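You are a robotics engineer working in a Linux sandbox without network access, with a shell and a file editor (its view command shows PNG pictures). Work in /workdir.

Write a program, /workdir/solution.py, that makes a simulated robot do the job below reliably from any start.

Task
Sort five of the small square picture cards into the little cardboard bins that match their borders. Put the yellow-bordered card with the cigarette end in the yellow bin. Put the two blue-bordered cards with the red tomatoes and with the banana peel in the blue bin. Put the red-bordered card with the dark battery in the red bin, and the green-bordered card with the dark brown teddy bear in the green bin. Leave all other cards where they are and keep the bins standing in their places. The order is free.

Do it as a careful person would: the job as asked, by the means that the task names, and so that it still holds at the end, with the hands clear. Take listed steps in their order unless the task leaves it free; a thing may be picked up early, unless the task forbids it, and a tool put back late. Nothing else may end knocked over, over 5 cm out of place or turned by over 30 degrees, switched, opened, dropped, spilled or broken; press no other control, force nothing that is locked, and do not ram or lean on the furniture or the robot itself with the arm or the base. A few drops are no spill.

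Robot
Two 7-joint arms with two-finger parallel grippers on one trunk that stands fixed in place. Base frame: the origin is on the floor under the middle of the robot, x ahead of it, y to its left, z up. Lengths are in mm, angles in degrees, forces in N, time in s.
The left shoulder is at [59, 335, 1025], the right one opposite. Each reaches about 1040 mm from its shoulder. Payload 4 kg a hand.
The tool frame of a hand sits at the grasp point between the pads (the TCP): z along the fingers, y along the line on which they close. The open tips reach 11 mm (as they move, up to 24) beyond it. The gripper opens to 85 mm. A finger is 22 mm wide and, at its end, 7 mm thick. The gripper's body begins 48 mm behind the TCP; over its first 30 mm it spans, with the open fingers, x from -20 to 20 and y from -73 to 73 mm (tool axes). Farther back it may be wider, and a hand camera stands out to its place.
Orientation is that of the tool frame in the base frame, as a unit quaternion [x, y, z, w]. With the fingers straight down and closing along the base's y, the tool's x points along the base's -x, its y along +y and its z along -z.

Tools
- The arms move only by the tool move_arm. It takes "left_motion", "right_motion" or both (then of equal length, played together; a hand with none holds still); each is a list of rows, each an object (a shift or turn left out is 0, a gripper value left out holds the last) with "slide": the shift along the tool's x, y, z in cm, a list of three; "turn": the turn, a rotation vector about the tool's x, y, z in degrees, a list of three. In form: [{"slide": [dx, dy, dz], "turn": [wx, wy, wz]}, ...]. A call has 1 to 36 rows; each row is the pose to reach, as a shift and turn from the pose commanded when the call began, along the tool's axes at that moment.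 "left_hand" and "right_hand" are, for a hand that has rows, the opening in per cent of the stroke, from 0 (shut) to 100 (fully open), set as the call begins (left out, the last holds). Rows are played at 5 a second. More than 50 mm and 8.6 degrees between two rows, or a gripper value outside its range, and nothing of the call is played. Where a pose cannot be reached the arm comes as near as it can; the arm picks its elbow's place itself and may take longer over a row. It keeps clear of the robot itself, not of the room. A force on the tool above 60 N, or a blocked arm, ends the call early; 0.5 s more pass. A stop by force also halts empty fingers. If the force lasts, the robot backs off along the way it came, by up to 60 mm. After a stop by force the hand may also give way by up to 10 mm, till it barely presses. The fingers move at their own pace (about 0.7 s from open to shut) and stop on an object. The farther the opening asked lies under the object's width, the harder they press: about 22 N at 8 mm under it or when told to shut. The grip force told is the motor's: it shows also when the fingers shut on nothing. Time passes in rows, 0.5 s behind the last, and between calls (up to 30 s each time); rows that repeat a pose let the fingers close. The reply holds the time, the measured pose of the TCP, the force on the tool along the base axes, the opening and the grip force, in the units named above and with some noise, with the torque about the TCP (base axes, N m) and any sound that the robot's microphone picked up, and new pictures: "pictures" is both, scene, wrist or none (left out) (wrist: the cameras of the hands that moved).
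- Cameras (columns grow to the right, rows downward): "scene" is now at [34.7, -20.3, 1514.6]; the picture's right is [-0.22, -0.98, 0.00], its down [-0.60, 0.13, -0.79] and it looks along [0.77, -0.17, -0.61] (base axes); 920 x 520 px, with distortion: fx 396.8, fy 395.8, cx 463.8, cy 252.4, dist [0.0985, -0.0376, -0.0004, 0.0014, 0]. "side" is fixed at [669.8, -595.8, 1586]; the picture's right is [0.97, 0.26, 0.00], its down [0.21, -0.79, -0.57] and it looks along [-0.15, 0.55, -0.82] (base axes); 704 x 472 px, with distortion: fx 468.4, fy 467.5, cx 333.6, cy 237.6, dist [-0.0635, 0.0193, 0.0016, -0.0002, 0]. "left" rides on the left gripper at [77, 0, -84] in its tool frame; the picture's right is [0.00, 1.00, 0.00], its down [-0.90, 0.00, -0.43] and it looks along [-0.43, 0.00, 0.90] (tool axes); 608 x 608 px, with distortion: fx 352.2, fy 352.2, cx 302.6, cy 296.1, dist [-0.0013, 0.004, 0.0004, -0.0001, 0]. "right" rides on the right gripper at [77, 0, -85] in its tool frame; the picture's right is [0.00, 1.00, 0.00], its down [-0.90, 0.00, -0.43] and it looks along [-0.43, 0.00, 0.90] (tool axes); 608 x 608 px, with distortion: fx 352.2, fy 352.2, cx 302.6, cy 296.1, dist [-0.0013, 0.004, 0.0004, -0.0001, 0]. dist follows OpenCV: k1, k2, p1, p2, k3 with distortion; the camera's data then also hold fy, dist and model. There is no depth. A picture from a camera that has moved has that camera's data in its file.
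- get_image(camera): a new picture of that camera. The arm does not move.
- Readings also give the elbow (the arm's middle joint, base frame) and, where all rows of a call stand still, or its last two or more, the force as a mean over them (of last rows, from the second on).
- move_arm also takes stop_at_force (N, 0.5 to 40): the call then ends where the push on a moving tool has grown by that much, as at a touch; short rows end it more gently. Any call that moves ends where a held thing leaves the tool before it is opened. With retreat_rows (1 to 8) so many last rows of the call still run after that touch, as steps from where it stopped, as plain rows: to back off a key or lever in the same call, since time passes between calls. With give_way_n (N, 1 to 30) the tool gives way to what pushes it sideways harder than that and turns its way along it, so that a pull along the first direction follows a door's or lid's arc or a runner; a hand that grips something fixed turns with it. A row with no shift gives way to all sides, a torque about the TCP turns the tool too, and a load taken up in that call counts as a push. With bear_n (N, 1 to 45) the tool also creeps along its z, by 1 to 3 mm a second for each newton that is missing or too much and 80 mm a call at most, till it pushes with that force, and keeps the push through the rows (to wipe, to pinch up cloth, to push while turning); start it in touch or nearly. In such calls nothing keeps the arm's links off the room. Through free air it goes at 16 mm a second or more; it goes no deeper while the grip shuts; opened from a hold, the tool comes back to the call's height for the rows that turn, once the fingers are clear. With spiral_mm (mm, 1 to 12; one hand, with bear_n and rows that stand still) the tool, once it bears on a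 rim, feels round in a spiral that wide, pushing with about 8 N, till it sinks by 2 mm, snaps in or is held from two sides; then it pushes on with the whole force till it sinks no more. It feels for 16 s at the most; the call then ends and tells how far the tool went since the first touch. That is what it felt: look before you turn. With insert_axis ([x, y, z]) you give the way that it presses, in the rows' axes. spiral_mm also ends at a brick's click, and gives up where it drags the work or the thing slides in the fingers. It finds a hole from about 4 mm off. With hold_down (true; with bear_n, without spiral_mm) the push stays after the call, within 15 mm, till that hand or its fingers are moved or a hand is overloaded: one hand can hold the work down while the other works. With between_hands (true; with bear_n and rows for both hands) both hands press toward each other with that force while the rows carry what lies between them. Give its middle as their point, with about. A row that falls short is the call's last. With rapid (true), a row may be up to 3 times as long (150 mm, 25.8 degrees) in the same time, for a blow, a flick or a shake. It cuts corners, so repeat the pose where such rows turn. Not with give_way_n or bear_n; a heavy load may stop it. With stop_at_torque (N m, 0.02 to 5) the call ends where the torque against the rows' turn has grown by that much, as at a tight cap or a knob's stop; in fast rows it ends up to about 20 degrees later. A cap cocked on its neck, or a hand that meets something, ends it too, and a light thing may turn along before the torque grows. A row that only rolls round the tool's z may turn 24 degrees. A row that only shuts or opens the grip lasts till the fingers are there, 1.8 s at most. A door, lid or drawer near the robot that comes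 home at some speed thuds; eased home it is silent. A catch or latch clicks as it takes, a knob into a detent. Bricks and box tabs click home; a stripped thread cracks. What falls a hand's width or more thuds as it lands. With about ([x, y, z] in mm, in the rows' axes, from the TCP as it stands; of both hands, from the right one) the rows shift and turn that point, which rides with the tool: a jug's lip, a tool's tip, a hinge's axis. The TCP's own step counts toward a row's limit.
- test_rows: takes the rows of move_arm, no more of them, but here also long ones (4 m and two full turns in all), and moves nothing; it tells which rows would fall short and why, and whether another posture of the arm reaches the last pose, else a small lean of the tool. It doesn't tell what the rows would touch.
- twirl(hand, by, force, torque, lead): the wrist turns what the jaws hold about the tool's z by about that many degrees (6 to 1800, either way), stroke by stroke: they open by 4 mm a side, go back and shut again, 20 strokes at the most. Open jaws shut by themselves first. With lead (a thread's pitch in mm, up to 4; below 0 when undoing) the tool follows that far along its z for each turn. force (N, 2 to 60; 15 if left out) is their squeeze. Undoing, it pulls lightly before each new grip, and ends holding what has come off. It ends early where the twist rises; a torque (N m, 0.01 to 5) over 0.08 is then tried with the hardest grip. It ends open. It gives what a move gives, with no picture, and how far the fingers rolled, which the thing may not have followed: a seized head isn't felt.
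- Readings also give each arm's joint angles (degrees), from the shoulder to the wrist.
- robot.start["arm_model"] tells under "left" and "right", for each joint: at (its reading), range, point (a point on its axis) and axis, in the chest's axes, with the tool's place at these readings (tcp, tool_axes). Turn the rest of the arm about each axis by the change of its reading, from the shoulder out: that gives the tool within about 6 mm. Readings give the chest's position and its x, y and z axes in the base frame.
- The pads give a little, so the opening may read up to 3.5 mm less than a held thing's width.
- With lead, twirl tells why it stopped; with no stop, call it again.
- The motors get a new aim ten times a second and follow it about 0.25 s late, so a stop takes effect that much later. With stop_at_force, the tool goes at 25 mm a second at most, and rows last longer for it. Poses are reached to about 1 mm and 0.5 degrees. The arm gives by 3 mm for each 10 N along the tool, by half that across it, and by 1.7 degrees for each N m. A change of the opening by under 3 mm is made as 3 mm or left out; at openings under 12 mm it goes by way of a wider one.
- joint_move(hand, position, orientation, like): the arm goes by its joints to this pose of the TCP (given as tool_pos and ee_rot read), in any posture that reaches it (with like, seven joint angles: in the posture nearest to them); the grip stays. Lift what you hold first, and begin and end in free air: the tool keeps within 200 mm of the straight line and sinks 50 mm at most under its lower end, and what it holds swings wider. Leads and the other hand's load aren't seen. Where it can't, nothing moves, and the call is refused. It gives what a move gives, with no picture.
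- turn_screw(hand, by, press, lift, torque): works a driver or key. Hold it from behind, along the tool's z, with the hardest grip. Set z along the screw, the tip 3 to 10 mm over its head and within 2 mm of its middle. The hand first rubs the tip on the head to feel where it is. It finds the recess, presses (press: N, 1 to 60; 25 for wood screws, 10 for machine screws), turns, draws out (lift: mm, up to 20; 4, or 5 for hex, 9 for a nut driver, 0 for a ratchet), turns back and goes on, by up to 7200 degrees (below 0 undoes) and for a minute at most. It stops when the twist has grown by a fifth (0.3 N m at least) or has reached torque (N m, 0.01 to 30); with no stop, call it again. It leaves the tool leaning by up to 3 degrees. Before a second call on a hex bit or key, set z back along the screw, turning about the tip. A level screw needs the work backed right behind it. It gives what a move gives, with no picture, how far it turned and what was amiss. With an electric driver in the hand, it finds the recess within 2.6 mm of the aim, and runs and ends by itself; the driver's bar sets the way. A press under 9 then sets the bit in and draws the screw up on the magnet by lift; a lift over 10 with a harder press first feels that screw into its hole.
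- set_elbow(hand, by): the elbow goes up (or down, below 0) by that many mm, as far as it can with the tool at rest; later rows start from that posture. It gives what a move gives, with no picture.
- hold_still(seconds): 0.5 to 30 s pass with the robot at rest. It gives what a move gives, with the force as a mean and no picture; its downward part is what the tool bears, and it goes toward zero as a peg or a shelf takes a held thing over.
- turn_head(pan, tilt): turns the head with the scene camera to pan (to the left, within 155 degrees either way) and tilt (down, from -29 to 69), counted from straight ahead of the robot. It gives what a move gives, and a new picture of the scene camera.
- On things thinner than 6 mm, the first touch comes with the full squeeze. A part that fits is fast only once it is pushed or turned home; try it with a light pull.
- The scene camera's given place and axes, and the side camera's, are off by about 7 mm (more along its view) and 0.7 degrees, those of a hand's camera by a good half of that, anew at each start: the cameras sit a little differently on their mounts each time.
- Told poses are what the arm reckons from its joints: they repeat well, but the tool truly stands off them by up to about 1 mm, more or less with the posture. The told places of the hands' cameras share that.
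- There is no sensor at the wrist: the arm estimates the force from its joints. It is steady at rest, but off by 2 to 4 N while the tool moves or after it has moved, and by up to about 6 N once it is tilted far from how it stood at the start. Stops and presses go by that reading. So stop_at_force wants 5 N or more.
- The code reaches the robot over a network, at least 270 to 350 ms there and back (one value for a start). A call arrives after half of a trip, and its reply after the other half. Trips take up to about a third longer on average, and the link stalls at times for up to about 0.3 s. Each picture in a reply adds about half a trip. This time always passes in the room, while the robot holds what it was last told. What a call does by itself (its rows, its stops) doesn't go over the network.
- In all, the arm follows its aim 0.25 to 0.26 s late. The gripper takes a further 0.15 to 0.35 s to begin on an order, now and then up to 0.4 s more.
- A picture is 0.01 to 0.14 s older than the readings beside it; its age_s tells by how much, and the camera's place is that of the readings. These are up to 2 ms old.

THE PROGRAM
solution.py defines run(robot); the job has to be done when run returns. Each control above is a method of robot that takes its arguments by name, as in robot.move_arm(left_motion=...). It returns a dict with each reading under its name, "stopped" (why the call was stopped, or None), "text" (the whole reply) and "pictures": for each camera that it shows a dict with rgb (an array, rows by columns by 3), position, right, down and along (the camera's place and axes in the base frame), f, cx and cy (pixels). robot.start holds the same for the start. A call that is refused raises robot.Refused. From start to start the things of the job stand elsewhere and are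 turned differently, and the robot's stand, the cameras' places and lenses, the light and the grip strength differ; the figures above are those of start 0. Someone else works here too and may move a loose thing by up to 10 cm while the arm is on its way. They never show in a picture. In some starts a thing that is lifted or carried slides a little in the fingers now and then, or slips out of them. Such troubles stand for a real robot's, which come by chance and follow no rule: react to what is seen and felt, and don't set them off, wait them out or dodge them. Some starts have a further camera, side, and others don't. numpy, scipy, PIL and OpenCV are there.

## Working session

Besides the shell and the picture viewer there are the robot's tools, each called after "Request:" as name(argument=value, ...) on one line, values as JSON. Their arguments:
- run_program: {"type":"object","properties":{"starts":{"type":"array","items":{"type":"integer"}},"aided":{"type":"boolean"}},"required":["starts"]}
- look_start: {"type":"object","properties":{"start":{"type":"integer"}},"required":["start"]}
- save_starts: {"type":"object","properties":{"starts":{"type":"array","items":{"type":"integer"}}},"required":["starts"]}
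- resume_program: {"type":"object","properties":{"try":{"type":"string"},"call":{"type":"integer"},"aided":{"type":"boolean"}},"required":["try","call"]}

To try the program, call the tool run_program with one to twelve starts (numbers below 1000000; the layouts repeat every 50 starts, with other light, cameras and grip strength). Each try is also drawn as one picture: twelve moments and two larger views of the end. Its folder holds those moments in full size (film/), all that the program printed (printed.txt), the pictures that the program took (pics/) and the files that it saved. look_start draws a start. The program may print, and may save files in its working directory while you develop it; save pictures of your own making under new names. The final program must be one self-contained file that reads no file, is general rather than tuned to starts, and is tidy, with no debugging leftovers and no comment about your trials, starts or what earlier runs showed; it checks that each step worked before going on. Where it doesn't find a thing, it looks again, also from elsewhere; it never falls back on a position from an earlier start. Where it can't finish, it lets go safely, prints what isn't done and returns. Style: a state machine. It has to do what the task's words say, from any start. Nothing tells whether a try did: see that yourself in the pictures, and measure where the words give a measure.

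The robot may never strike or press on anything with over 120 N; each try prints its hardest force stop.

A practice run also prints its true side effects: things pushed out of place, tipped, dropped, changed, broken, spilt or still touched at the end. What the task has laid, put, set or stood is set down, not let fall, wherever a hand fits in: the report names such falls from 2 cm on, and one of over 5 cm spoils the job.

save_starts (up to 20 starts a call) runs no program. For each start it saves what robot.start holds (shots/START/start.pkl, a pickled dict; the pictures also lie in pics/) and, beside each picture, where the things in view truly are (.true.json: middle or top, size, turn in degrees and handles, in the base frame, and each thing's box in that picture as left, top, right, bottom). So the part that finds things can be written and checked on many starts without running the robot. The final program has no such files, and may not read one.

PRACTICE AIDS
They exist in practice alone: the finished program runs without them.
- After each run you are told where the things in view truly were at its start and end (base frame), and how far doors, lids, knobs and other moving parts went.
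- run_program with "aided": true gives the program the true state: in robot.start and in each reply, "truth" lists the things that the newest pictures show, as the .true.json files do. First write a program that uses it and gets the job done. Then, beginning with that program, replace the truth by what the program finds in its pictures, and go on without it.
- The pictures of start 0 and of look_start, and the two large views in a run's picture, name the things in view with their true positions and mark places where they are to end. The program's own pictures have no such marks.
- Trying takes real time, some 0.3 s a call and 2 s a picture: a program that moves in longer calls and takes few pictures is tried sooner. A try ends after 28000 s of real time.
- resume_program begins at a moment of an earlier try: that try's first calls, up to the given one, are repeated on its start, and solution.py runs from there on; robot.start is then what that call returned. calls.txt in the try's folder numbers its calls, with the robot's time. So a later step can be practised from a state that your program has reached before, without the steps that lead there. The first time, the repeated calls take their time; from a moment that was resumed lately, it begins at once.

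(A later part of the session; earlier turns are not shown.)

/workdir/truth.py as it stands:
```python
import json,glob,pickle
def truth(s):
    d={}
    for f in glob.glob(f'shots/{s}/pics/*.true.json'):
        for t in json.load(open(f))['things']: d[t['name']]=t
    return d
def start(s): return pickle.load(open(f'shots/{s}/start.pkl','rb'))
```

View /workdir/v/a.png

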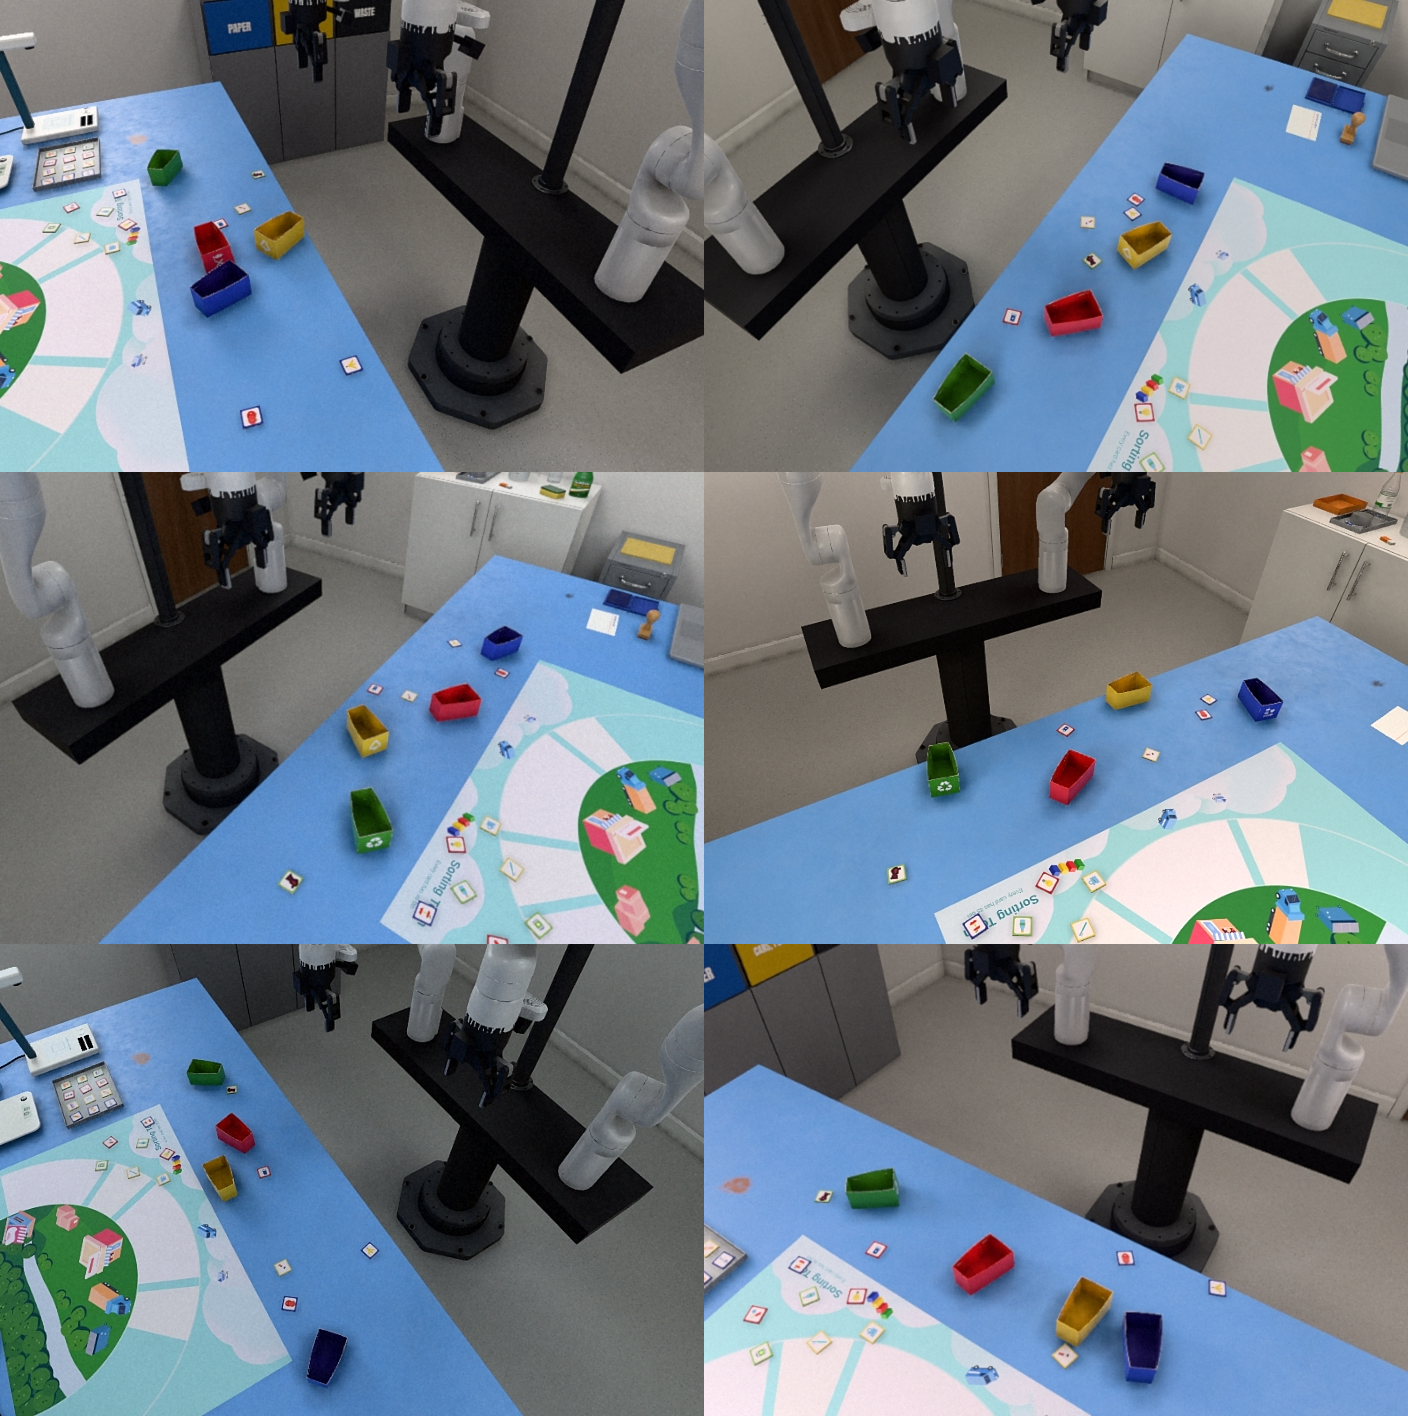

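View /workdir/v/b.png

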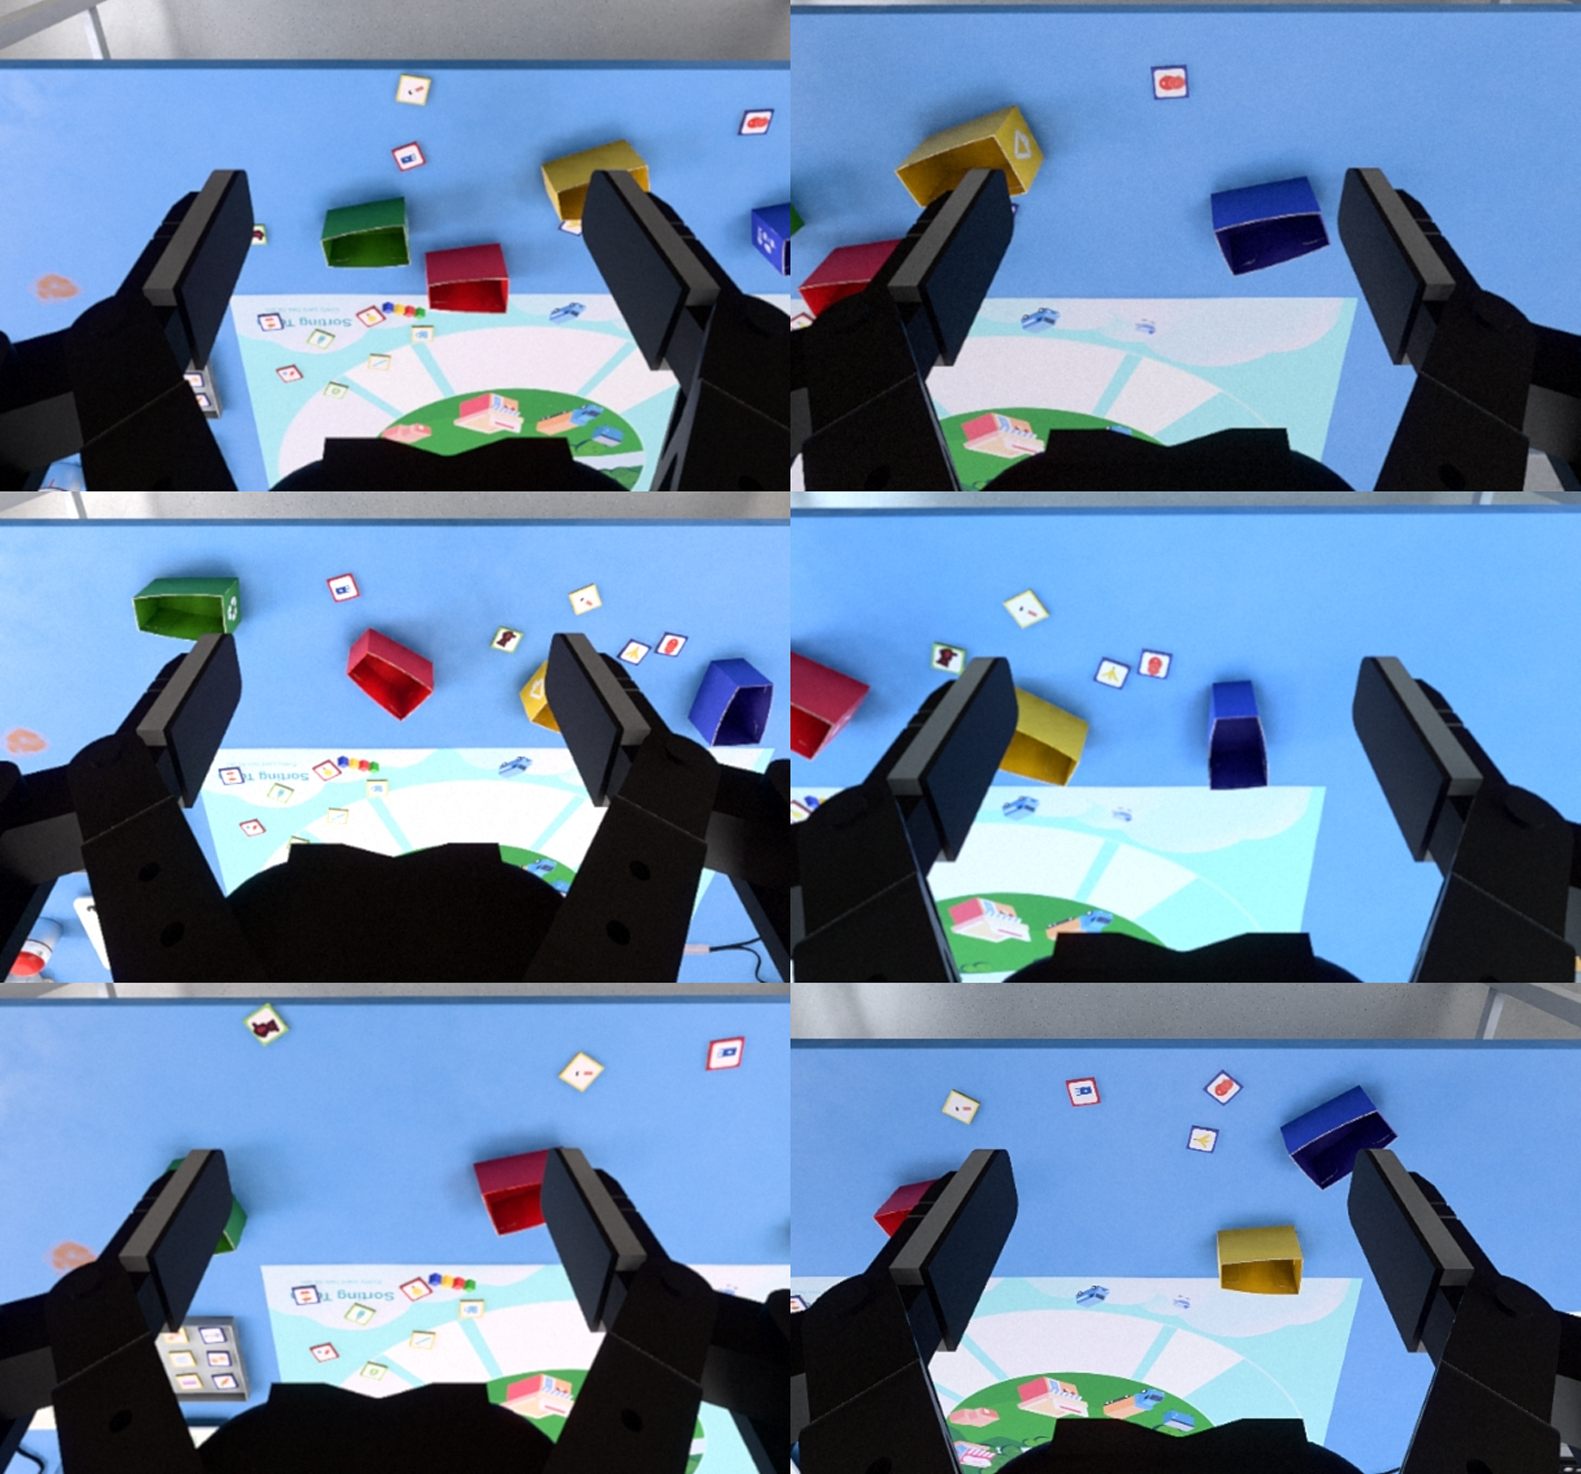

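```bash
cd /workdir; python -c "
from truth import *
import numpy as np
pairs={'cigarette end card':'yellow other-waste bin','tomato card':'blue kitchen waste bin','banana peel card':'blue kitchen waste bin','battery card':'red hazardous waste bin','teddy card':'green recycling bin'}
def tilt(p,side,z):
    d=np.hypot(p[0]-60,p[1]-side*330)
    for t in range(0,80):
        a=np.radians(t)
        if np.hypot(d-333*np.sin(a),z+333*np.cos(a)-1025)<722: return t
    return 99
allc=[];allb=[];gaps=[];cg=[]
for s in range(40):
    d=truth(s); out=[]
    for c,b in pairs.items():
        if c not in d or b not in d: out.append(None); continue
        o=min([(max(tilt(d[c]['centre'],k,762),tilt(d[b]['centre'],k,775)),tilt(d[c]['centre'],k,762),tilt(d[b]['centre'],k,775)) for k in (1,-1)])
        out.append(o[1:]); allc.append(d[c]['centre']); allb.append(d[b]['centre'])
        for bb in set(pairs.values()):
            a=np.radians(d[bb]['yaw']); v=np.array(d[c]['centre'][:2])-d[bb]['centre'][:2]
            l=np.abs([v[0]*np.cos(a)+v[1]*np.sin(a),-v[0]*np.sin(a)+v[1]*np.cos(a)])-np.array(d[bb]['size'][:2])/2
            gaps.append((round(float(np.linalg.norm(np.maximum(l,0)))),s))
        for cc in pairs:
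            if cc>c and cc in d: cg.append((round(float(np.linalg.norm(np.array(d[c]['centre'])-d[cc]['centre']))),s))
    print(s,out)
print(np.min(allc,0),np.max(allc,0),np.min(allb,0),np.max(allb,0)); print(sorted(gaps)[:20]); print(sorted(cg)[:10])
"
```

```text
0 [(0, 0), (0, 0), (3, 0), (0, 9), (0, 0)]
1 [(0, 0), (4, 10), (0, 10), (0, 10), (0, 11)]
2 [(0, 3), (0, 0), (0, 0), (0, 0), (0, 0)]
3 [(0, 6), (11, 4), (0, 4), (0, 10), (0, 4)]
4 [(16, 0), (5, 12), (0, 12), (0, 16), (15, 0)]
5 [(12, 33), (14, 12), (0, 12), (3, 0), (0, 0)]
6 [(17, 6), (0, 12), (3, 12), (0, 16), (1, 0)]
7 [(24, 13), (0, 10), (0, 10), (22, 18), (16, 6)]
8 [(15, 20), (0, 12), (0, 12), (8, 24), (0, 19)]
9 [(0, 15), (0, 11), (0, 11), (3, 0), (0, 0)]
10 [(0, 19), (0, 0), (0, 0), (0, 11), (0, 1)]
11 [(0, 3), (0, 0), (0, 0), (0, 0), (0, 0)]
12 [(5, 12), (0, 0), (23, 0), (0, 0), (11, 2)]
13 [(25, 14), (0, 3), (0, 3), (0, 10), (5, 0)]
14 [(0, 0), (0, 18), (11, 18), (20, 9), (0, 11)]
15 [(7, 36), (0, 11), (0, 11), (5, 22), (0, 15)]
16 [(12, 22), (0, 8), (0, 8), (4, 0), (0, 0)]
17 [(0, 12), (0, 0), (20, 0), (10, 6), (0, 3)]
18 [(1, 20), (0, 4), (16, 4), (4, 1), (0, 0)]
19 [(12, 18), (0, 20), (6, 20), (0, 1), (0, 13)]
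20 [(10, 0), (0, 0), (15, 0), (0, 15), (0, 1)]
21 [(13, 23), (0, 0), (12, 0), (0, 0), (0, 0)]
22 [(0, 6), (0, 29), (0, 29), (13, 22), (0, 18)]
23 [(0, 10), (0, 0), (8, 0), (0, 15), (6, 3)]
24 [(7, 14), (7, 15), (0, 15), (0, 0), (0, 0)]
25 [(7, 16), (0, 0), (0, 0), (0, 19), (0, 0)]
26 [(10, 10), (18, 0), (6, 0), (17, 0), (3, 22)]
27 [(2, 5), (0, 0), (0, 0), (0, 6), (0, 0)]
28 [(0, 0), (3, 8), (0, 8), (14, 17), (0, 7)]
29 [(0, 0), (1, 22), (10, 22), (0, 12), (0, 9)]
30 [(28, 12), (16, 18), (0, 18), (0, 0), (2, 0)]
31 [(0, 0), (0, 0), (0, 0), (0, 18), (7, 0)]
32 [(0, 18), (12, 0), (2, 0), (10, 7), (0, 0)]
33 [(0, 9), (0, 0), (0, 0), (0, 0), (0, 2)]
34 [(2, 8), (15, 6), (23, 6), (0, 4), (0, 11)]
35 [(3, 8), (0, 0), (17, 0), (0, 0), (5, 8)]
36 [(0, 0), (0, 0), (0, 0), (15, 0), (0, 0)]
37 [(5, 7), (0, 0), (0, 0), (0, 0), (0, 0)]
38 [(0, 0), (0, 3), (0, 3), (0, 11), (0, 0)]
39 [(0, 25), (0, 18), (1, 18), (0, 27), (0, 16)]
[ 548. -490.  761.] [900. 479. 761.] [ 587. -468.  785.] [918. 440. 785.]
[(22, 7), (23, 31), (28, 30), (28, 32), (30, 24), (31, 24), (31, 31), (32, 24), (35, 5), (35, 9), (36, 18), (37, 15), (38, 12), (38, 32), (40, 36), (41, 20), (42, 9), (43, 3), (43, 21), (44, 1)]
[(42, 16), (43, 2), (46, 33), (47, 39), (49, 36), (53, 39), (54, 26), (60, 4), (62, 27), (63, 17)]
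```

```bash
cd /workdir; cat > exlib.py <<'E'
import numpy as np, pickle, time, cv2
from scipy.spatial.transform import Rotation as Rot
def frame(yaw,lean=0):
    a,t=np.radians(yaw),np.radians(lean)
    o=np.array([np.cos(a),np.sin(a),0]);up=np.array([0,0,1.])
    z=o*np.sin(t)-up*np.cos(t); x=o*np.cos(t)+up*np.sin(t)
    return np.column_stack([x,np.cross(z,x),z])
class Ex:
    def __init__(s,robot):
        s.r=robot; s.last=robot.start; s.truth={}; s.note(robot.start)
    def note(s,rep):
        s.last=rep
        tr=rep.get('truth') or []
        if isinstance(tr,dict): tr=tr['things']
        for t in tr: s.truth[t['name']]=t
        return rep
    def pose(s,h): return np.array(s.last[h+'_tool_pos'],float),Rot.from_quat(s.last[h+'_ee_rot']).as_matrix()
    def show(s,h,tag):
        l=s.last; print(tag,l['t'],l[h+'_tool_pos'],'F',l[h+'_force'],'T',l[h+'_ft_torque'],'open',l[h+'_opening'],l[h+'_grip_force'],l[h+'_joint angles'],l['stopped'])
    def go(s,h,p=None,R=None,op=None,step=40,hold=0,tag='',**kw):
        p0,R0=s.pose(h)
        p=p0 if p is None else np.array(p,float); R=R0 if R is None else R
        d=R0.T@(p-p0); w=Rot.from_matrix(R0.T@R).as_rotvec(degrees=True)
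        n=int(max(1,np.ceil(np.linalg.norm(d)/step),np.ceil(np.linalg.norm(w)/8)))
        rows=[{'slide':(d*min(i,n)/n/10).tolist(),'turn':(w*min(i,n)/n).tolist()} for i in range(1,n+1+hold)]
        a={h+'_motion':rows}
        if op is not None: a[h+'_hand']=op/.85
        s.note(s.r.move_arm(**a,**kw)); s.show(h,tag); return s.last
E
cat exlib.py - > solution.py <<'E'
def run(robot):
    e=Ex(robot)
    print(robot.start.keys())
    for h,sg in (('left',1),('right',-1)):
        e.go(h,[520,sg*280,1100],frame(90*sg*1.0 if False else -90),tag='turn')
        e.go(h,[600,sg*260,1100],frame(0,10),pictures='both',tag='survey')
    print(e.last['text'])
    h='left'
    c=e.truth['tomato card']; x,y,_=c['centre']; yaw=(c['yaw']+45)%90-45
    R=frame(yaw)
    e.go(h,[x,y,900],R,op=42,pictures='wrist',tag='hover')
    e.go(h,[x,y,830],R,pictures='wrist',tag='hover')
    e.go(h,[x,y,795],R,pictures='wrist',tag='low')
    e.go(h,[x,y,775],R,step=1.5,stop_at_force=6,tag='touch')
    print(e.last['text'])
    e.go(h,hold=2,tag='still')
    print(e.last['text'])
    for i in range(5):
        p,_=e.pose(h)
        e.go(h,p+[0,0,.6],tag='up')
        if e.last[h+'_force'][2]<3: break
    e.go(h,op=26,hold=4,pictures='both',tag='grip')
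    print(e.last['text'])
    p,_=e.pose(h)
    e.go(h,p+[0,0,15],step=5,pictures='both',tag='lift')
    print(e.truth['tomato card'])
    e.go(h,p+[0,0,80],step=20,pictures='both',tag='lift')
    print(e.truth['tomato card'])
    b=e.truth['blue kitchen waste bin']; x,y,_=b['centre']; yaw=(b['yaw']+90)%180-90
    R=frame(yaw)
    e.go(h,[x,y,900],R,pictures='both',tag='overbin')
    e.go(h,[x,y,850],R,pictures='both',tag='overbin')
    e.go(h,[x,y,786],R,step=2,stop_at_force=5,pictures='both',tag='inbin')
    print(e.truth['tomato card'],e.truth['blue kitchen waste bin'])
    e.note(robot.get_image(camera='side'))
    p,_=e.pose(h)
    e.go(h,p+[0,0,5],tag='up')
    e.go(h,op=35,hold=4,pictures='both',tag='release')
    print(e.last['text'])
    e.go(h,[x,y,900],R,step=15,pictures='both',tag='out')
    print(e.truth['tomato card'],e.truth['blue kitchen waste bin'])
E
```

```text
(no output)
```

Request:
run_program(starts=[0], aided=true)

```text
start 0: the program crashed; ended at 40 s after 17 calls; force stops 0; side effects: card tomato is still touched; bin blue is still touched; picture: runs/003_start0/film.png
truly, at the start (base frame, mm): cigarette end card middle [552.0, -166.0, 761.0], turned -10.0 degrees; yellow other-waste bin middle [651.0, 29.0, 785.0], turned -165.0 degrees; tomato card middle [590.0, 199.0, 761.0], turned 94.0 degrees; blue kitchen waste bin middle [721.0, 289.0, 785.0], turned 19.0 degrees; battery card middle [634.0, -169.0, 761.0], turned -68.0 degrees; red hazardous waste bin middle [793.0, -98.0, 785.0], turned -179.0 degrees; teddy card middle [746.0, -354.0, 761.0], turned 92.0 degrees; green recycling bin middle [722.0, -215.0, 785.0], turned -172.0 degrees; banana peel card middle [729.0, 31.0, 761.0], turned -23.0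 degrees
truly, at the end (base frame, mm): cigarette end card middle [552.0, -166.0, 761.0], turned -10.0 degrees; yellow other-waste bin middle [651.0, 29.0, 785.0], turned -165.0 degrees; tomato card middle [720.0, 289.0, 766.0], turned 109.0 degrees; blue kitchen waste bin middle [721.0, 289.0, 785.0], turned 19.0 degrees; battery card middle [634.0, -169.0, 761.0], turned -68.0 degrees; red hazardous waste bin middle [793.0, -98.0, 785.0], turned -179.0 degrees; teddy card middle [746.0, -354.0, 761.0], turned 92.0 degrees; green recycling bin middle [722.0, -215.0, 785.0], turned -172.0 degrees; banana peel card middle [729.0, 31.0, 761.0], turned -23.0 degrees
ight_tool_pos: [485.7, -246.0, 1098.7]
right_ee_rot: [-0.499, 0.866, -0.002, 0.004]
right_force: [-2.0, -2.7, 0.1]
right_mean force: [-1.8, -2.51, 0.23]
right_ft_torque: [0.44, -0.11, -0.09]
right_opening: 85.1
right_grip_force: 0.1
right_joint angles: [-26.2, 57.0, -113.9, 76.2, 60.3, 117.2, 175.5]
right_elbow: [368.2, -496.9, 1259.1]
left joints allow a turn about the tool's z of: [240.0, -200.0]
chest position: [0.1, 0.2, 1024.9]
chest axes: [[1.0, 0.0, 0.0001], [0.0, 1.0, 0.0], [-0.0001, 0.0, 1.0]]
head pan, tilt: [-12.6, 37.7]
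lift 25.1 [589.7, 199.1, 797.5] F [0.9, -1.2, 0.0] T [0.39, -0.01, -0.15] open 29.9 8.6 [12.9, 46.9, -1.4, 84.1, 1.3, 48.8, -18.6] None
{'name': 'tomato card', 'centre': [589.0, 199.0, 775.0], 'size': [30.0, 30.0, 3.0], 'yaw': 94.0, 'tilt': 0, 'foot_top_z': [774.0, 777.0]}
lift 27.0 [591.1, 199.1, 864.8] F [0.1, -2.3, -0.3] T [0.3, -0.13, -0.23] open 29.9 9.1 [12.8, 41.6, -1.5, 80.1, 1.1, 58.2, -18.5] None
{'name': 'tomato card', 'centre': [590.0, 199.0, 843.0], 'size': [30.0, 30.0, 3.0], 'yaw': 94.0, 'tilt': 1, 'foot_top_z': [841.0, 844.0]}
overbin 29.2 [721.5, 289.1, 900.1] F [-1.4, -1.3, 0.2] T [0.22, -0.31, -0.18] open 29.9 8.8 [4.2, 56.8, 2.8, 41.5, -2.5, 81.8, -21.6] None
overbin 30.7 [721.2, 288.8, 849.3] F [0.8, -0.7, 0.5] T [0.2, 0.09, -0.17] open 29.9 8.6 [4.6, 58.5, 2.8, 47.3, -2.1, 74.0, -21.2] None
inbin 38.6 [721.1, 289.2, 788.1] F [0.4, -0.2, 1.3] T [0.14, 0.05, 0.08] open 29.9 8.9 [4.4, 62.3, 2.7, 50.6, -2.5, 67.1, -21.2] stopped in row 32 (left hand): the force on the tool changed by as much as was asked; the commanded pose now lies on the row's line, as far along as the tool got
{'name': 'tomato card', 'centre': [720.0, 289.0, 766.0], 'size': [30.0, 30.0, 3.0], 'yaw': 109.0, 'tilt': 1, 'foot_top_z': [764.0, 767.0]} {'name': 'blue kitchen waste bin', 'centre': [721.0, 289.0, 785.0], 'size': [58.0, 93.0, 50.0], 'yaw': 19.0, 'tilt': 0, 'foot_top_z': [760.0, 810.0]}
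Traceback (most recent call last):
  File "solution.py", line 64, in run
    p,_=e.pose(h)
        ~~~~~~^^^
  File "solution.py", line 17, in pose
    def pose(s,h): return np.array(s.last[h+'_tool_pos'],float),Rot.from_quat(s.last[h+'_ee_rot']).as_matrix()
                                   ~~~~~~^^^^^^^^^^^^^^^
KeyError: 'left_tool_pos'
```

```bash
cd /workdir; ls runs/003_start0 runs/003_start0/pics | tr '\n' ' '; grep -vE '^(right_|chest|head|left_(ee|elbow|joint))' runs/003_start0/printed.txt | head -70; cat runs/003_start0/calls.txt | cut -c1-150
```

```text
runs/003_start0: calls.txt film film.png pics printed.txt solution.py  runs/003_start0/pics: 000_left.json 000_left.png 000_right.json 000_right.png 000_scene.json 000_scene.png 000_side.json 000_side.png 002_left.json 002_left.png 002_scene.json 002_scene.png 004_right.json 004_right.png 004_scene.json 004_scene.png 005_left.json 005_left.png 006_left.json 006_left.png 007_left.json 007_left.png 013_left.json 013_left.png 013_scene.json 013_scene.png 014_left.json 014_left.png 014_scene.json 014_scene.png 015_left.json 015_left.png 015_scene.json 015_scene.png 016_left.json 016_left.png 016_scene.json 016_scene.png 017_left.json 017_left.png 017_scene.json 017_scene.png 018_left.json 018_left.png 018_scene.json 018_scene.png 019_side.json 019_side.png dict_keys(['stopped', 'text', 't', 'left_tool_pos', 'left_ee_rot', 'left_force', 'left_ft_torque', 'left_opening', 'left_grip_force', 'left_joint angles', 'left_elbow', 'right_tool_pos', 'right_ee_rot', 'right_force', 'right_ft_torque', 'right_opening', 'right_grip_force', 'right_joint angles', 'right_elbow', 'chest position', 'chest axes', 'head pan, tilt', 'truth', 'pictures', 'arm_model'])
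turn 3.1 [520.1, 279.6, 1099.9] F [0.1, -2.3, -0.1] T [0.41, -0.06, -0.21] open 85.1 0.1 [-6.6, 22.1, -20.3, 70.5, 7.5, 88.7, 77.3] None
survey 6.3 [600.2, 260.1, 1099.9] F [-1.0, -1.1, -0.3] T [0.28, -0.13, -0.19] open 85.1 0.1 [6.9, 24.9, -2.0, 65.5, 2.4, 79.7, -8.6] None
turn 9.4 [486.4, -246.6, 1098.9] F [-0.1, -1.4, -1.2] T [0.09, 0.02, -0.18] open 85.1 0.0 [-26.1, 57.2, -113.8, 75.6, 60.2, 117.4, 175.4] None
survey 10.4 [485.7, -245.9, 1098.9] F [-1.0, -2.2, 0.0] T [0.35, 0.0, 0.09] open 85.1 0.1 [-26.2, 57.0, -113.9, 76.2, 60.3, 117.2, 175.5] None
t: 10.4
left_tool_pos: [599.9, 260.0, 1099.8]
left_force: [0.0, -1.1, -0.2]
left_ft_torque: [0.28, 0.03, -0.11]
left_opening: 85.1
left_grip_force: 0.0
right hand out of reach, approached as far as the arm can: row 1 (row 1: joint 6, 7 at its end (1 is at the shoulder); short by 8.0 mm and 7.0 degrees)
right joints allow a turn about the tool's z of: [360.0, 0.0]
hover 12.7 [590.1, 198.7, 899.8] F [-1.2, -0.2, 0.8] T [0.07, -0.21, -0.16] open 42.0 0.1 [12.8, 39.2, -1.7, 77.7, 1.0, 63.0, -18.9] None
hover 14.2 [589.7, 199.1, 830.5] F [-1.0, -1.3, -0.5] T [0.17, -0.26, -0.14] open 42.0 0.1 [12.7, 44.3, -1.7, 82.0, 1.2, 53.9, -18.5] None
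low 15.4 [589.8, 198.9, 795.3] F [-0.2, -2.2, -0.5] T [0.39, -0.16, -0.05] open 42.0 0.1 [13.2, 47.1, -1.2, 84.1, 1.5, 48.6, -18.9] None
touch 18.5 [590.3, 198.8, 782.3] F [-0.2, 0.0, 3.1] T [0.21, -0.24, -0.2] open 42.0 0.1 [13.2, 48.3, -1.2, 84.4, 1.5, 47.1, -18.9] stopped in row 11 (left hand): the force on the tool changed by as much as was asked; the commanded pose now lies on the row's line, as far along as the tool got
t: 18.5
left_tool_pos: [590.3, 198.8, 782.3]
left_force: [-0.2, 0.0, 3.1]
left_ft_torque: [0.21, -0.24, -0.2]
left_opening: 42.0
left_grip_force: 0.1
left joints allow a turn about the tool's z of: [240.0, -200.0]
stopped in row 11 (left hand): the force on the tool changed by as much as was asked; the commanded pose now lies on the row's line, as far along as the tool got
still 19.9 [590.5, 198.8, 782.3] F [-0.3, -0.1, 2.6] T [0.19, -0.24, -0.2] open 42.0 0.0 [13.3, 48.3, -1.1, 84.4, 1.6, 47.0, -18.9] None
t: 19.9
left_tool_pos: [590.5, 198.8, 782.3]
left_force: [-0.3, -0.1, 2.6]
left_mean force: [-0.29, -0.05, 2.73]
left_ft_torque: [0.19, -0.24, -0.2]
left_opening: 42.0
left_grip_force: 0.0
left joints allow a turn about the tool's z of: [240.0, -200.0]
up 20.9 [590.5, 198.8, 782.3] F [-0.2, -0.1, 2.7] T [0.19, -0.25, -0.19] open 42.0 0.1 [13.3, 48.3, -1.1, 84.4, 1.6, 47.0, -19.0] None
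grip 23.3 [590.5, 199.2, 783.8] F [-1.9, -0.3, 3.2] T [0.01, -0.16, -0.18] open 29.9 8.7 [12.8, 48.1, -1.4, 84.4, 1.3, 47.1, -18.6] None
t: 23.3
left_tool_pos: [590.5, 199.2, 783.8]
left_force: [-1.9, -0.3, 3.2]
left_mean force: [-1.53, -0.3, 2.9]
left_ft_torque: [0.01, -0.16, -0.18]
left_opening: 29.9
left_grip_force: 8.7
left joints allow a turn about the tool's z of: [240.0, -200.0]
lift 25.1 [589.7, 199.1, 797.5] F [0.9, -1.2, 0.0] T [0.39, -0.01, -0.15] open 29.9 8.6 [12.9, 46.9, -1.4, 84.1, 1.3, 48.8, -18.6] None
{'name': 'tomato card', 'centre': [589.0, 199.0, 775.0], 'size': [30.0, 30.0, 3.0], 'yaw': 94.0, 'tilt': 0, 'foot_top_z': [774.0, 777.0]}
lift 27.0 [591.1, 199.1, 864.8] F [0.1, -2.3, -0.3] T [0.3, -0.13, -0.23] open 29.9 9.1 [12.8, 41.6, -1.5, 80.1, 1.1, 58.2, -18.5] None
{'name': 'tomato card', 'centre': [590.0, 199.0, 843.0], 'size': [30.0, 30.0, 3.0], 'yaw': 94.0, 'tilt': 1, 'foot_top_z': [841.0, 844.0]}
overbin 29.2 [721.5, 289.1, 900.1] F [-1.4, -1.3, 0.2] T [0.22, -0.31, -0.18] open 29.9 8.8 [4.2, 56.8, 2.8, 41.5, -2.5, 81.8, -21.6] None
overbin 30.7 [721.2, 288.8, 849.3] F [0.8, -0.7, 0.5] T [0.2, 0.09, -0.17] open 29.9 8.6 [4.6, 58.5, 2.8, 47.3, -2.1, 74.0, -21.2] None
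inbin 38.6 [721.1, 289.2, 788.1] F [0.4, -0.2, 1.3] T [0.14, 0.05, 0.08] open 29.9 8.9 [4.4, 62.3, 2.7, 50.6, -2.5, 67.1, -21.2] stopped in row 32 (left hand): the force on the tool changed by as much as was asked; the commanded pose now lies on the row's line, as far along as the tool got
{'name': 'tomato card', 'centre': [720.0, 289.0, 766.0], 'size': [30.0, 30.0, 3.0], 'yaw': 109.0, 'tilt': 1, 'foot_top_z': [764.0, 767.0]} {'name': 'blue kitchen waste bin', 'centre': [721.0, 289.0, 785.0], 'size': [58.0, 93.0, 50.0], 'yaw': 19.0, 'tilt': 0, 'foot_top_z': [760.0, 810.0]}
Traceback (most recent call last):
  File "solution.py", line 64, in run
    p,_=e.pose(h)
        ~~~~~~^^^
  File "solution.py", line 17, in pose
    def pose(s,h): return np.array(s.last[h+'_tool_pos'],float),Rot.from_quat(s.last[h+'_ee_rot']).as_matrix()
                                   ~~~~~~^^^^^^^^^^^^^^^
KeyError: 'left_tool_pos'
1 3.1 s move_arm
2 6.3 s move_arm
3 9.4 s move_arm
4 10.4 s move_arm
5 12.7 s move_arm
6 14.2 s move_arm
7 15.4 s move_arm
8 18.5 s move_arm
9 19.9 s move_arm
10 20.9 s move_arm
11 23.3 s move_arm
12 25.1 s move_arm
13 27.0 s move_arm
14 29.2 s move_arm
15 30.7 s move_arm
16 38.6 s move_arm
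17 39.2 s get_image
```

View /workdir/runs/003_start0/film.png

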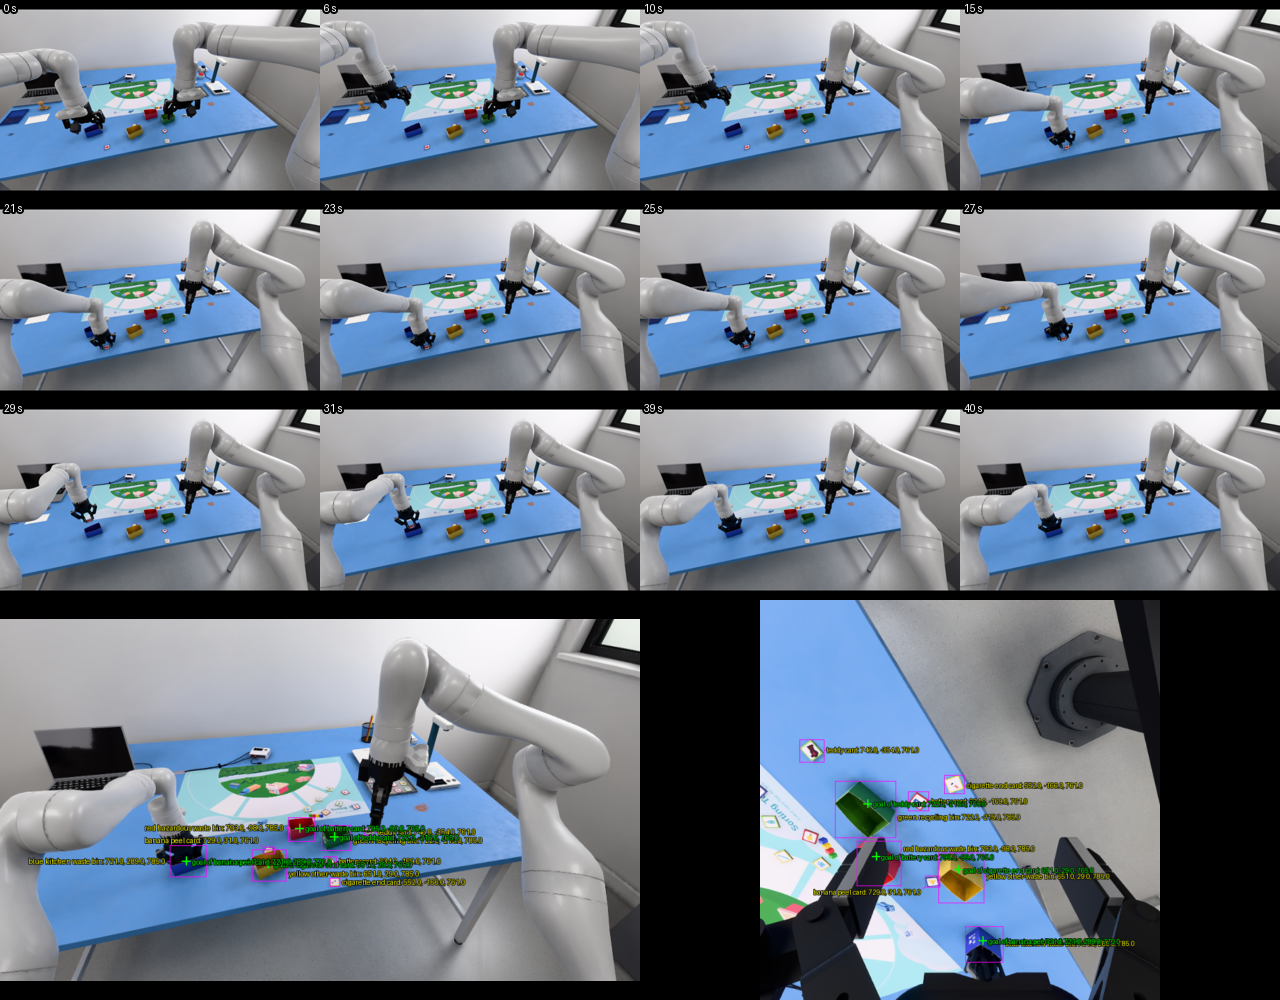

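```bash
cd /workdir; cat > mont.py <<'E'
import sys,cv2,numpy as np
def mont(ims,cols,out=None,size=None):
    ims=[cv2.imread(i) if isinstance(i,str) else i for i in ims]
    if size: ims=[cv2.resize(i,(size,int(size*i.shape[0]/i.shape[1])),interpolation=cv2.INTER_AREA) for i in ims]
    H=max(i.shape[0] for i in ims);W=max(i.shape[1] for i in ims)
    rows=(len(ims)+cols-1)//cols
    o=np.zeros((rows*H,cols*W,3),np.uint8)
    for k,i in enumerate(ims): o[k//cols*H:k//cols*H+i.shape[0],k%cols*W:k%cols*W+i.shape[1]]=i
    if out: cv2.imwrite(out,o)
    return o
if __name__=='__main__':
    mont(sys.argv[4:],int(sys.argv[2]),sys.argv[1],int(sys.argv[3]) or None)
E
cd runs/003_start0/pics; python - <<'E'
import sys; sys.path.insert(0,'/workdir')
from mont import *
s=cv2.imread('019_side.png')[40:190,380:530]
mont(['002_left.png','005_left.png','007_left.png','015_left.png','016_left.png',cv2.resize(s,(608,608),interpolation=cv2.INTER_CUBIC)],3,'/workdir/v/a.png')
E
```

```text
(no output)
```

View /workdir/v/a.png

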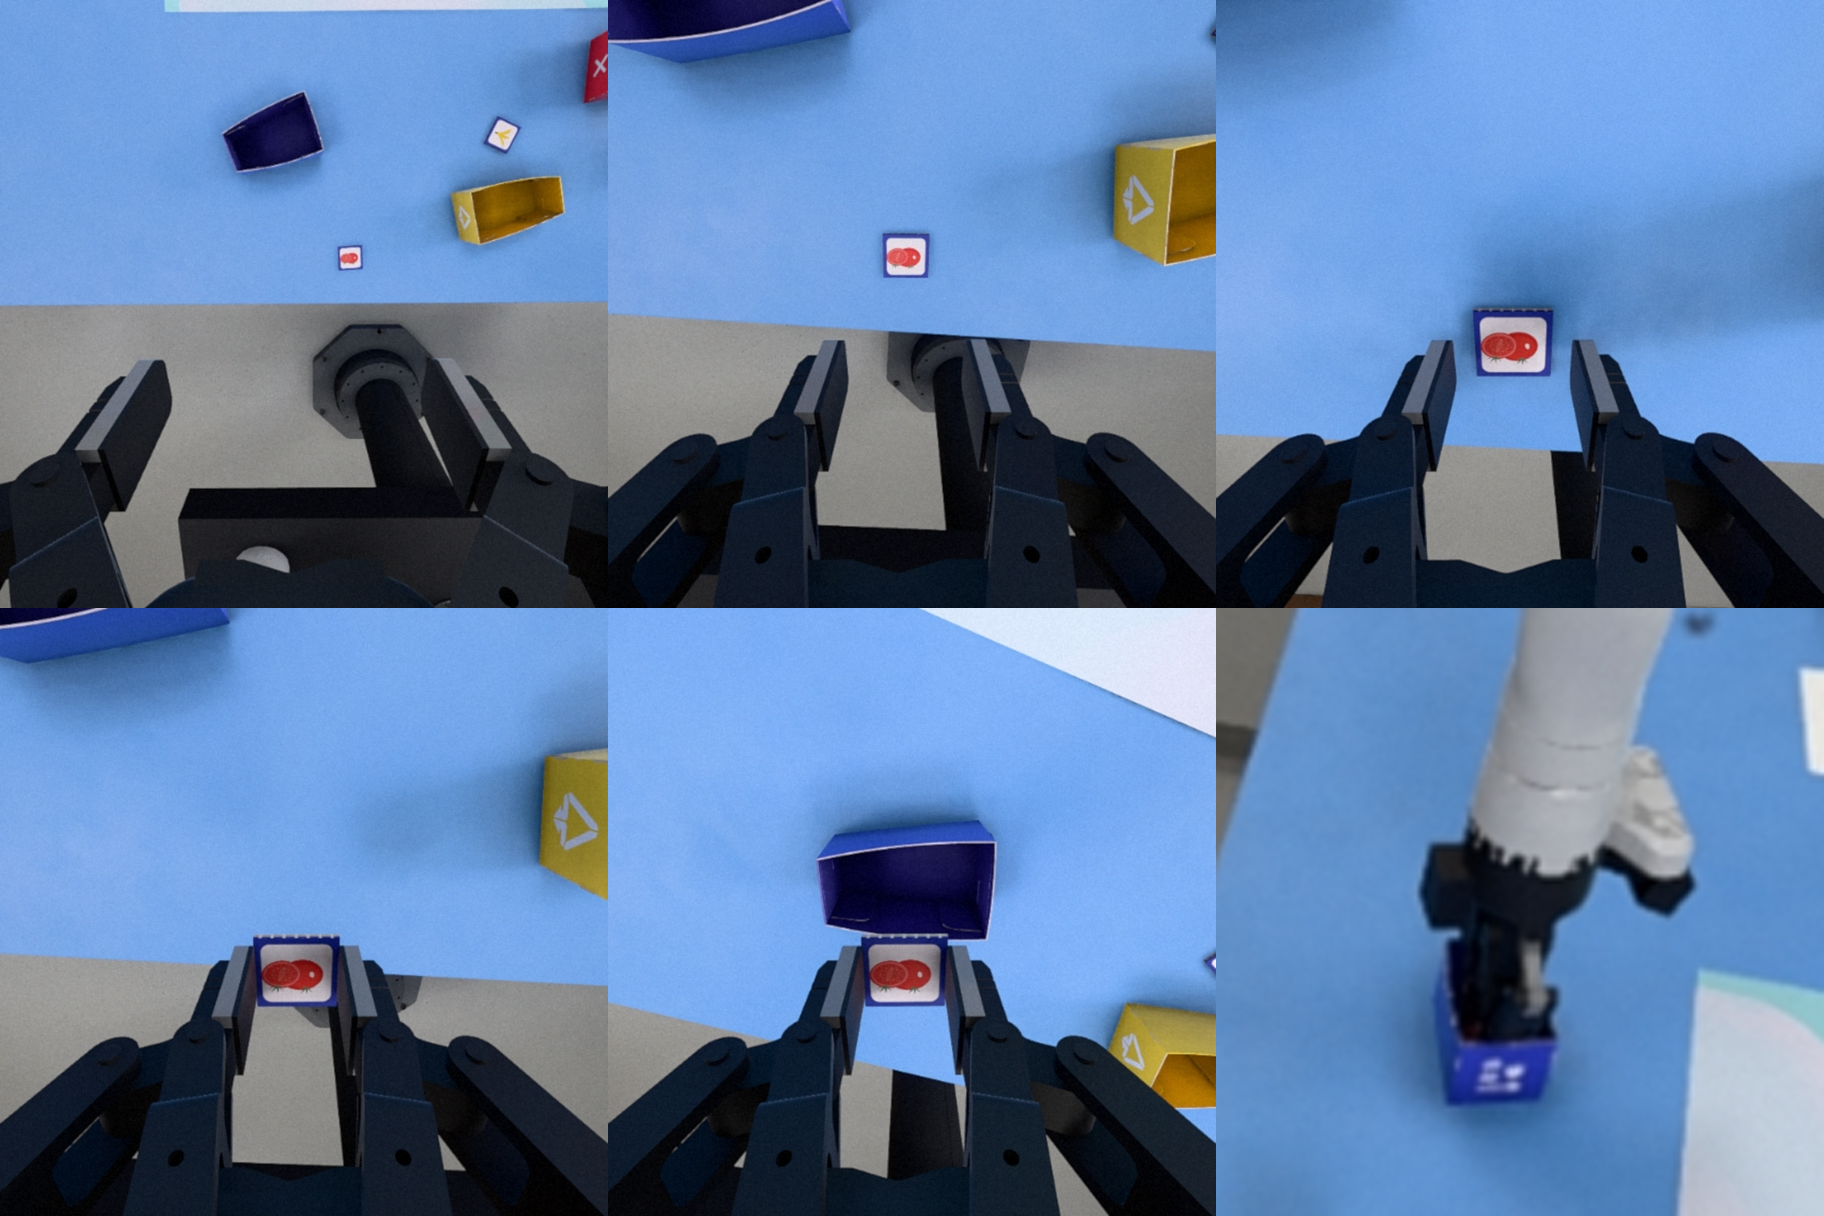

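```bash
cd /workdir; python - <<'E'
s=open('exlib.py').read()
s=s.replace("s.r=robot; s.last","s.r=robot; s.log=[]; s.last")
s=s.replace("        s.last=rep\n","        if 'left_tool_pos' in rep: s.last=rep\n")
s=s.replace("        return rep\n","""        for c,p in (rep.get('pictures') or {}).items():
            q={k:v for k,v in p.items() if k!='rgb'}; q['png']=cv2.imencode('.png',p['rgb'])[1]; q['cam']=c; q['truth']=dict(s.truth)
            q['read']={k:v for k,v in s.last.items() if k not in('pictures','truth','text','arm_model')}; q['tag']=getattr(s,'tag','start')
            s.log.append(q)
        return rep
    def save(s): pickle.dump(s.log,open('log.pkl','wb'))
""")
s=s.replace("        p0,R0=s.pose(h)\n","        p0,R0=s.pose(h); s.tag=tag\n")
s+='''
SH={'left':np.array([60,330,1025.]),'right':np.array([60,-330,1025.])}
def reachable(h,p,yaw,lean0=0,rmax=720):
    p=np.array(p,float); d=p-SH[h]; a=np.arctan2(d[1],d[0]); ax=np.array([np.sin(a),-np.cos(a),0])
    for t in range(int(lean0),70):
        R=Rot.from_rotvec(ax*np.radians(t)).as_matrix()@frame(yaw)
        if np.linalg.norm(p-309.5*R[:,2]-SH[h])<rmax: break
    return R
'''
open('exlib.py','w').write(s)
E
cat exlib.py - > solution.py <<'E'
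def run(robot):
    e=Ex(robot)
    try: work(e)
    finally: e.save()
def work(e):
    rng=np.random.default_rng(int(e.last['left_tool_pos'][0]*10))
    for h,sg in (('left',1),('right',-1)):
        e.go(h,[520,sg*300,1100],frame(-90*sg),tag='turn')
        e.go(h,[680,sg*380,1100],frame(0,15),pictures='wrist',tag='survey')
    for h,sg in (('left',1),('right',-1)):
        e.go(h,[780,sg*380,1100],frame(0,15),pictures='wrist',tag='survey')
        e.go(h,[780,sg*120,1100],frame(0,18),pictures='wrist',tag='survey')
        e.go(h,[680,sg*120,1100],frame(0,15),pictures='wrist',tag='survey')
        e.go(h,[600,sg*450,1100],frame(0,0),tag='park')
    for h,sg in (('left',1),('right',-1)):
        for n,t in list(e.truth.items()):
            x,y,z=t['centre']
            if (y>=0)!=(sg>0): continue
            if 'card' in n:
                for hh in (130,):
                    p=[x-15,y,760+hh]
                    e.go(h,p,reachable(h,p,rng.uniform(-45,45)),op=40,pictures='wrist',tag=n)
            else:
                for yaw in (-70,0,70):
                    yaw+=rng.uniform(-15,15); o=frame(yaw)[:,0]*-25
                    p=[x+o[0],y+o[1],rng.uniform(880,920)]
                    e.go(h,p,reachable(h,p,yaw,lean0=rng.uniform(0,20)),op=30,pictures='wrist',tag=n)
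        e.go(h,[600,sg*450,1100],frame(0,0),op=85,tag='park')
E
```

```text
(no output)
```

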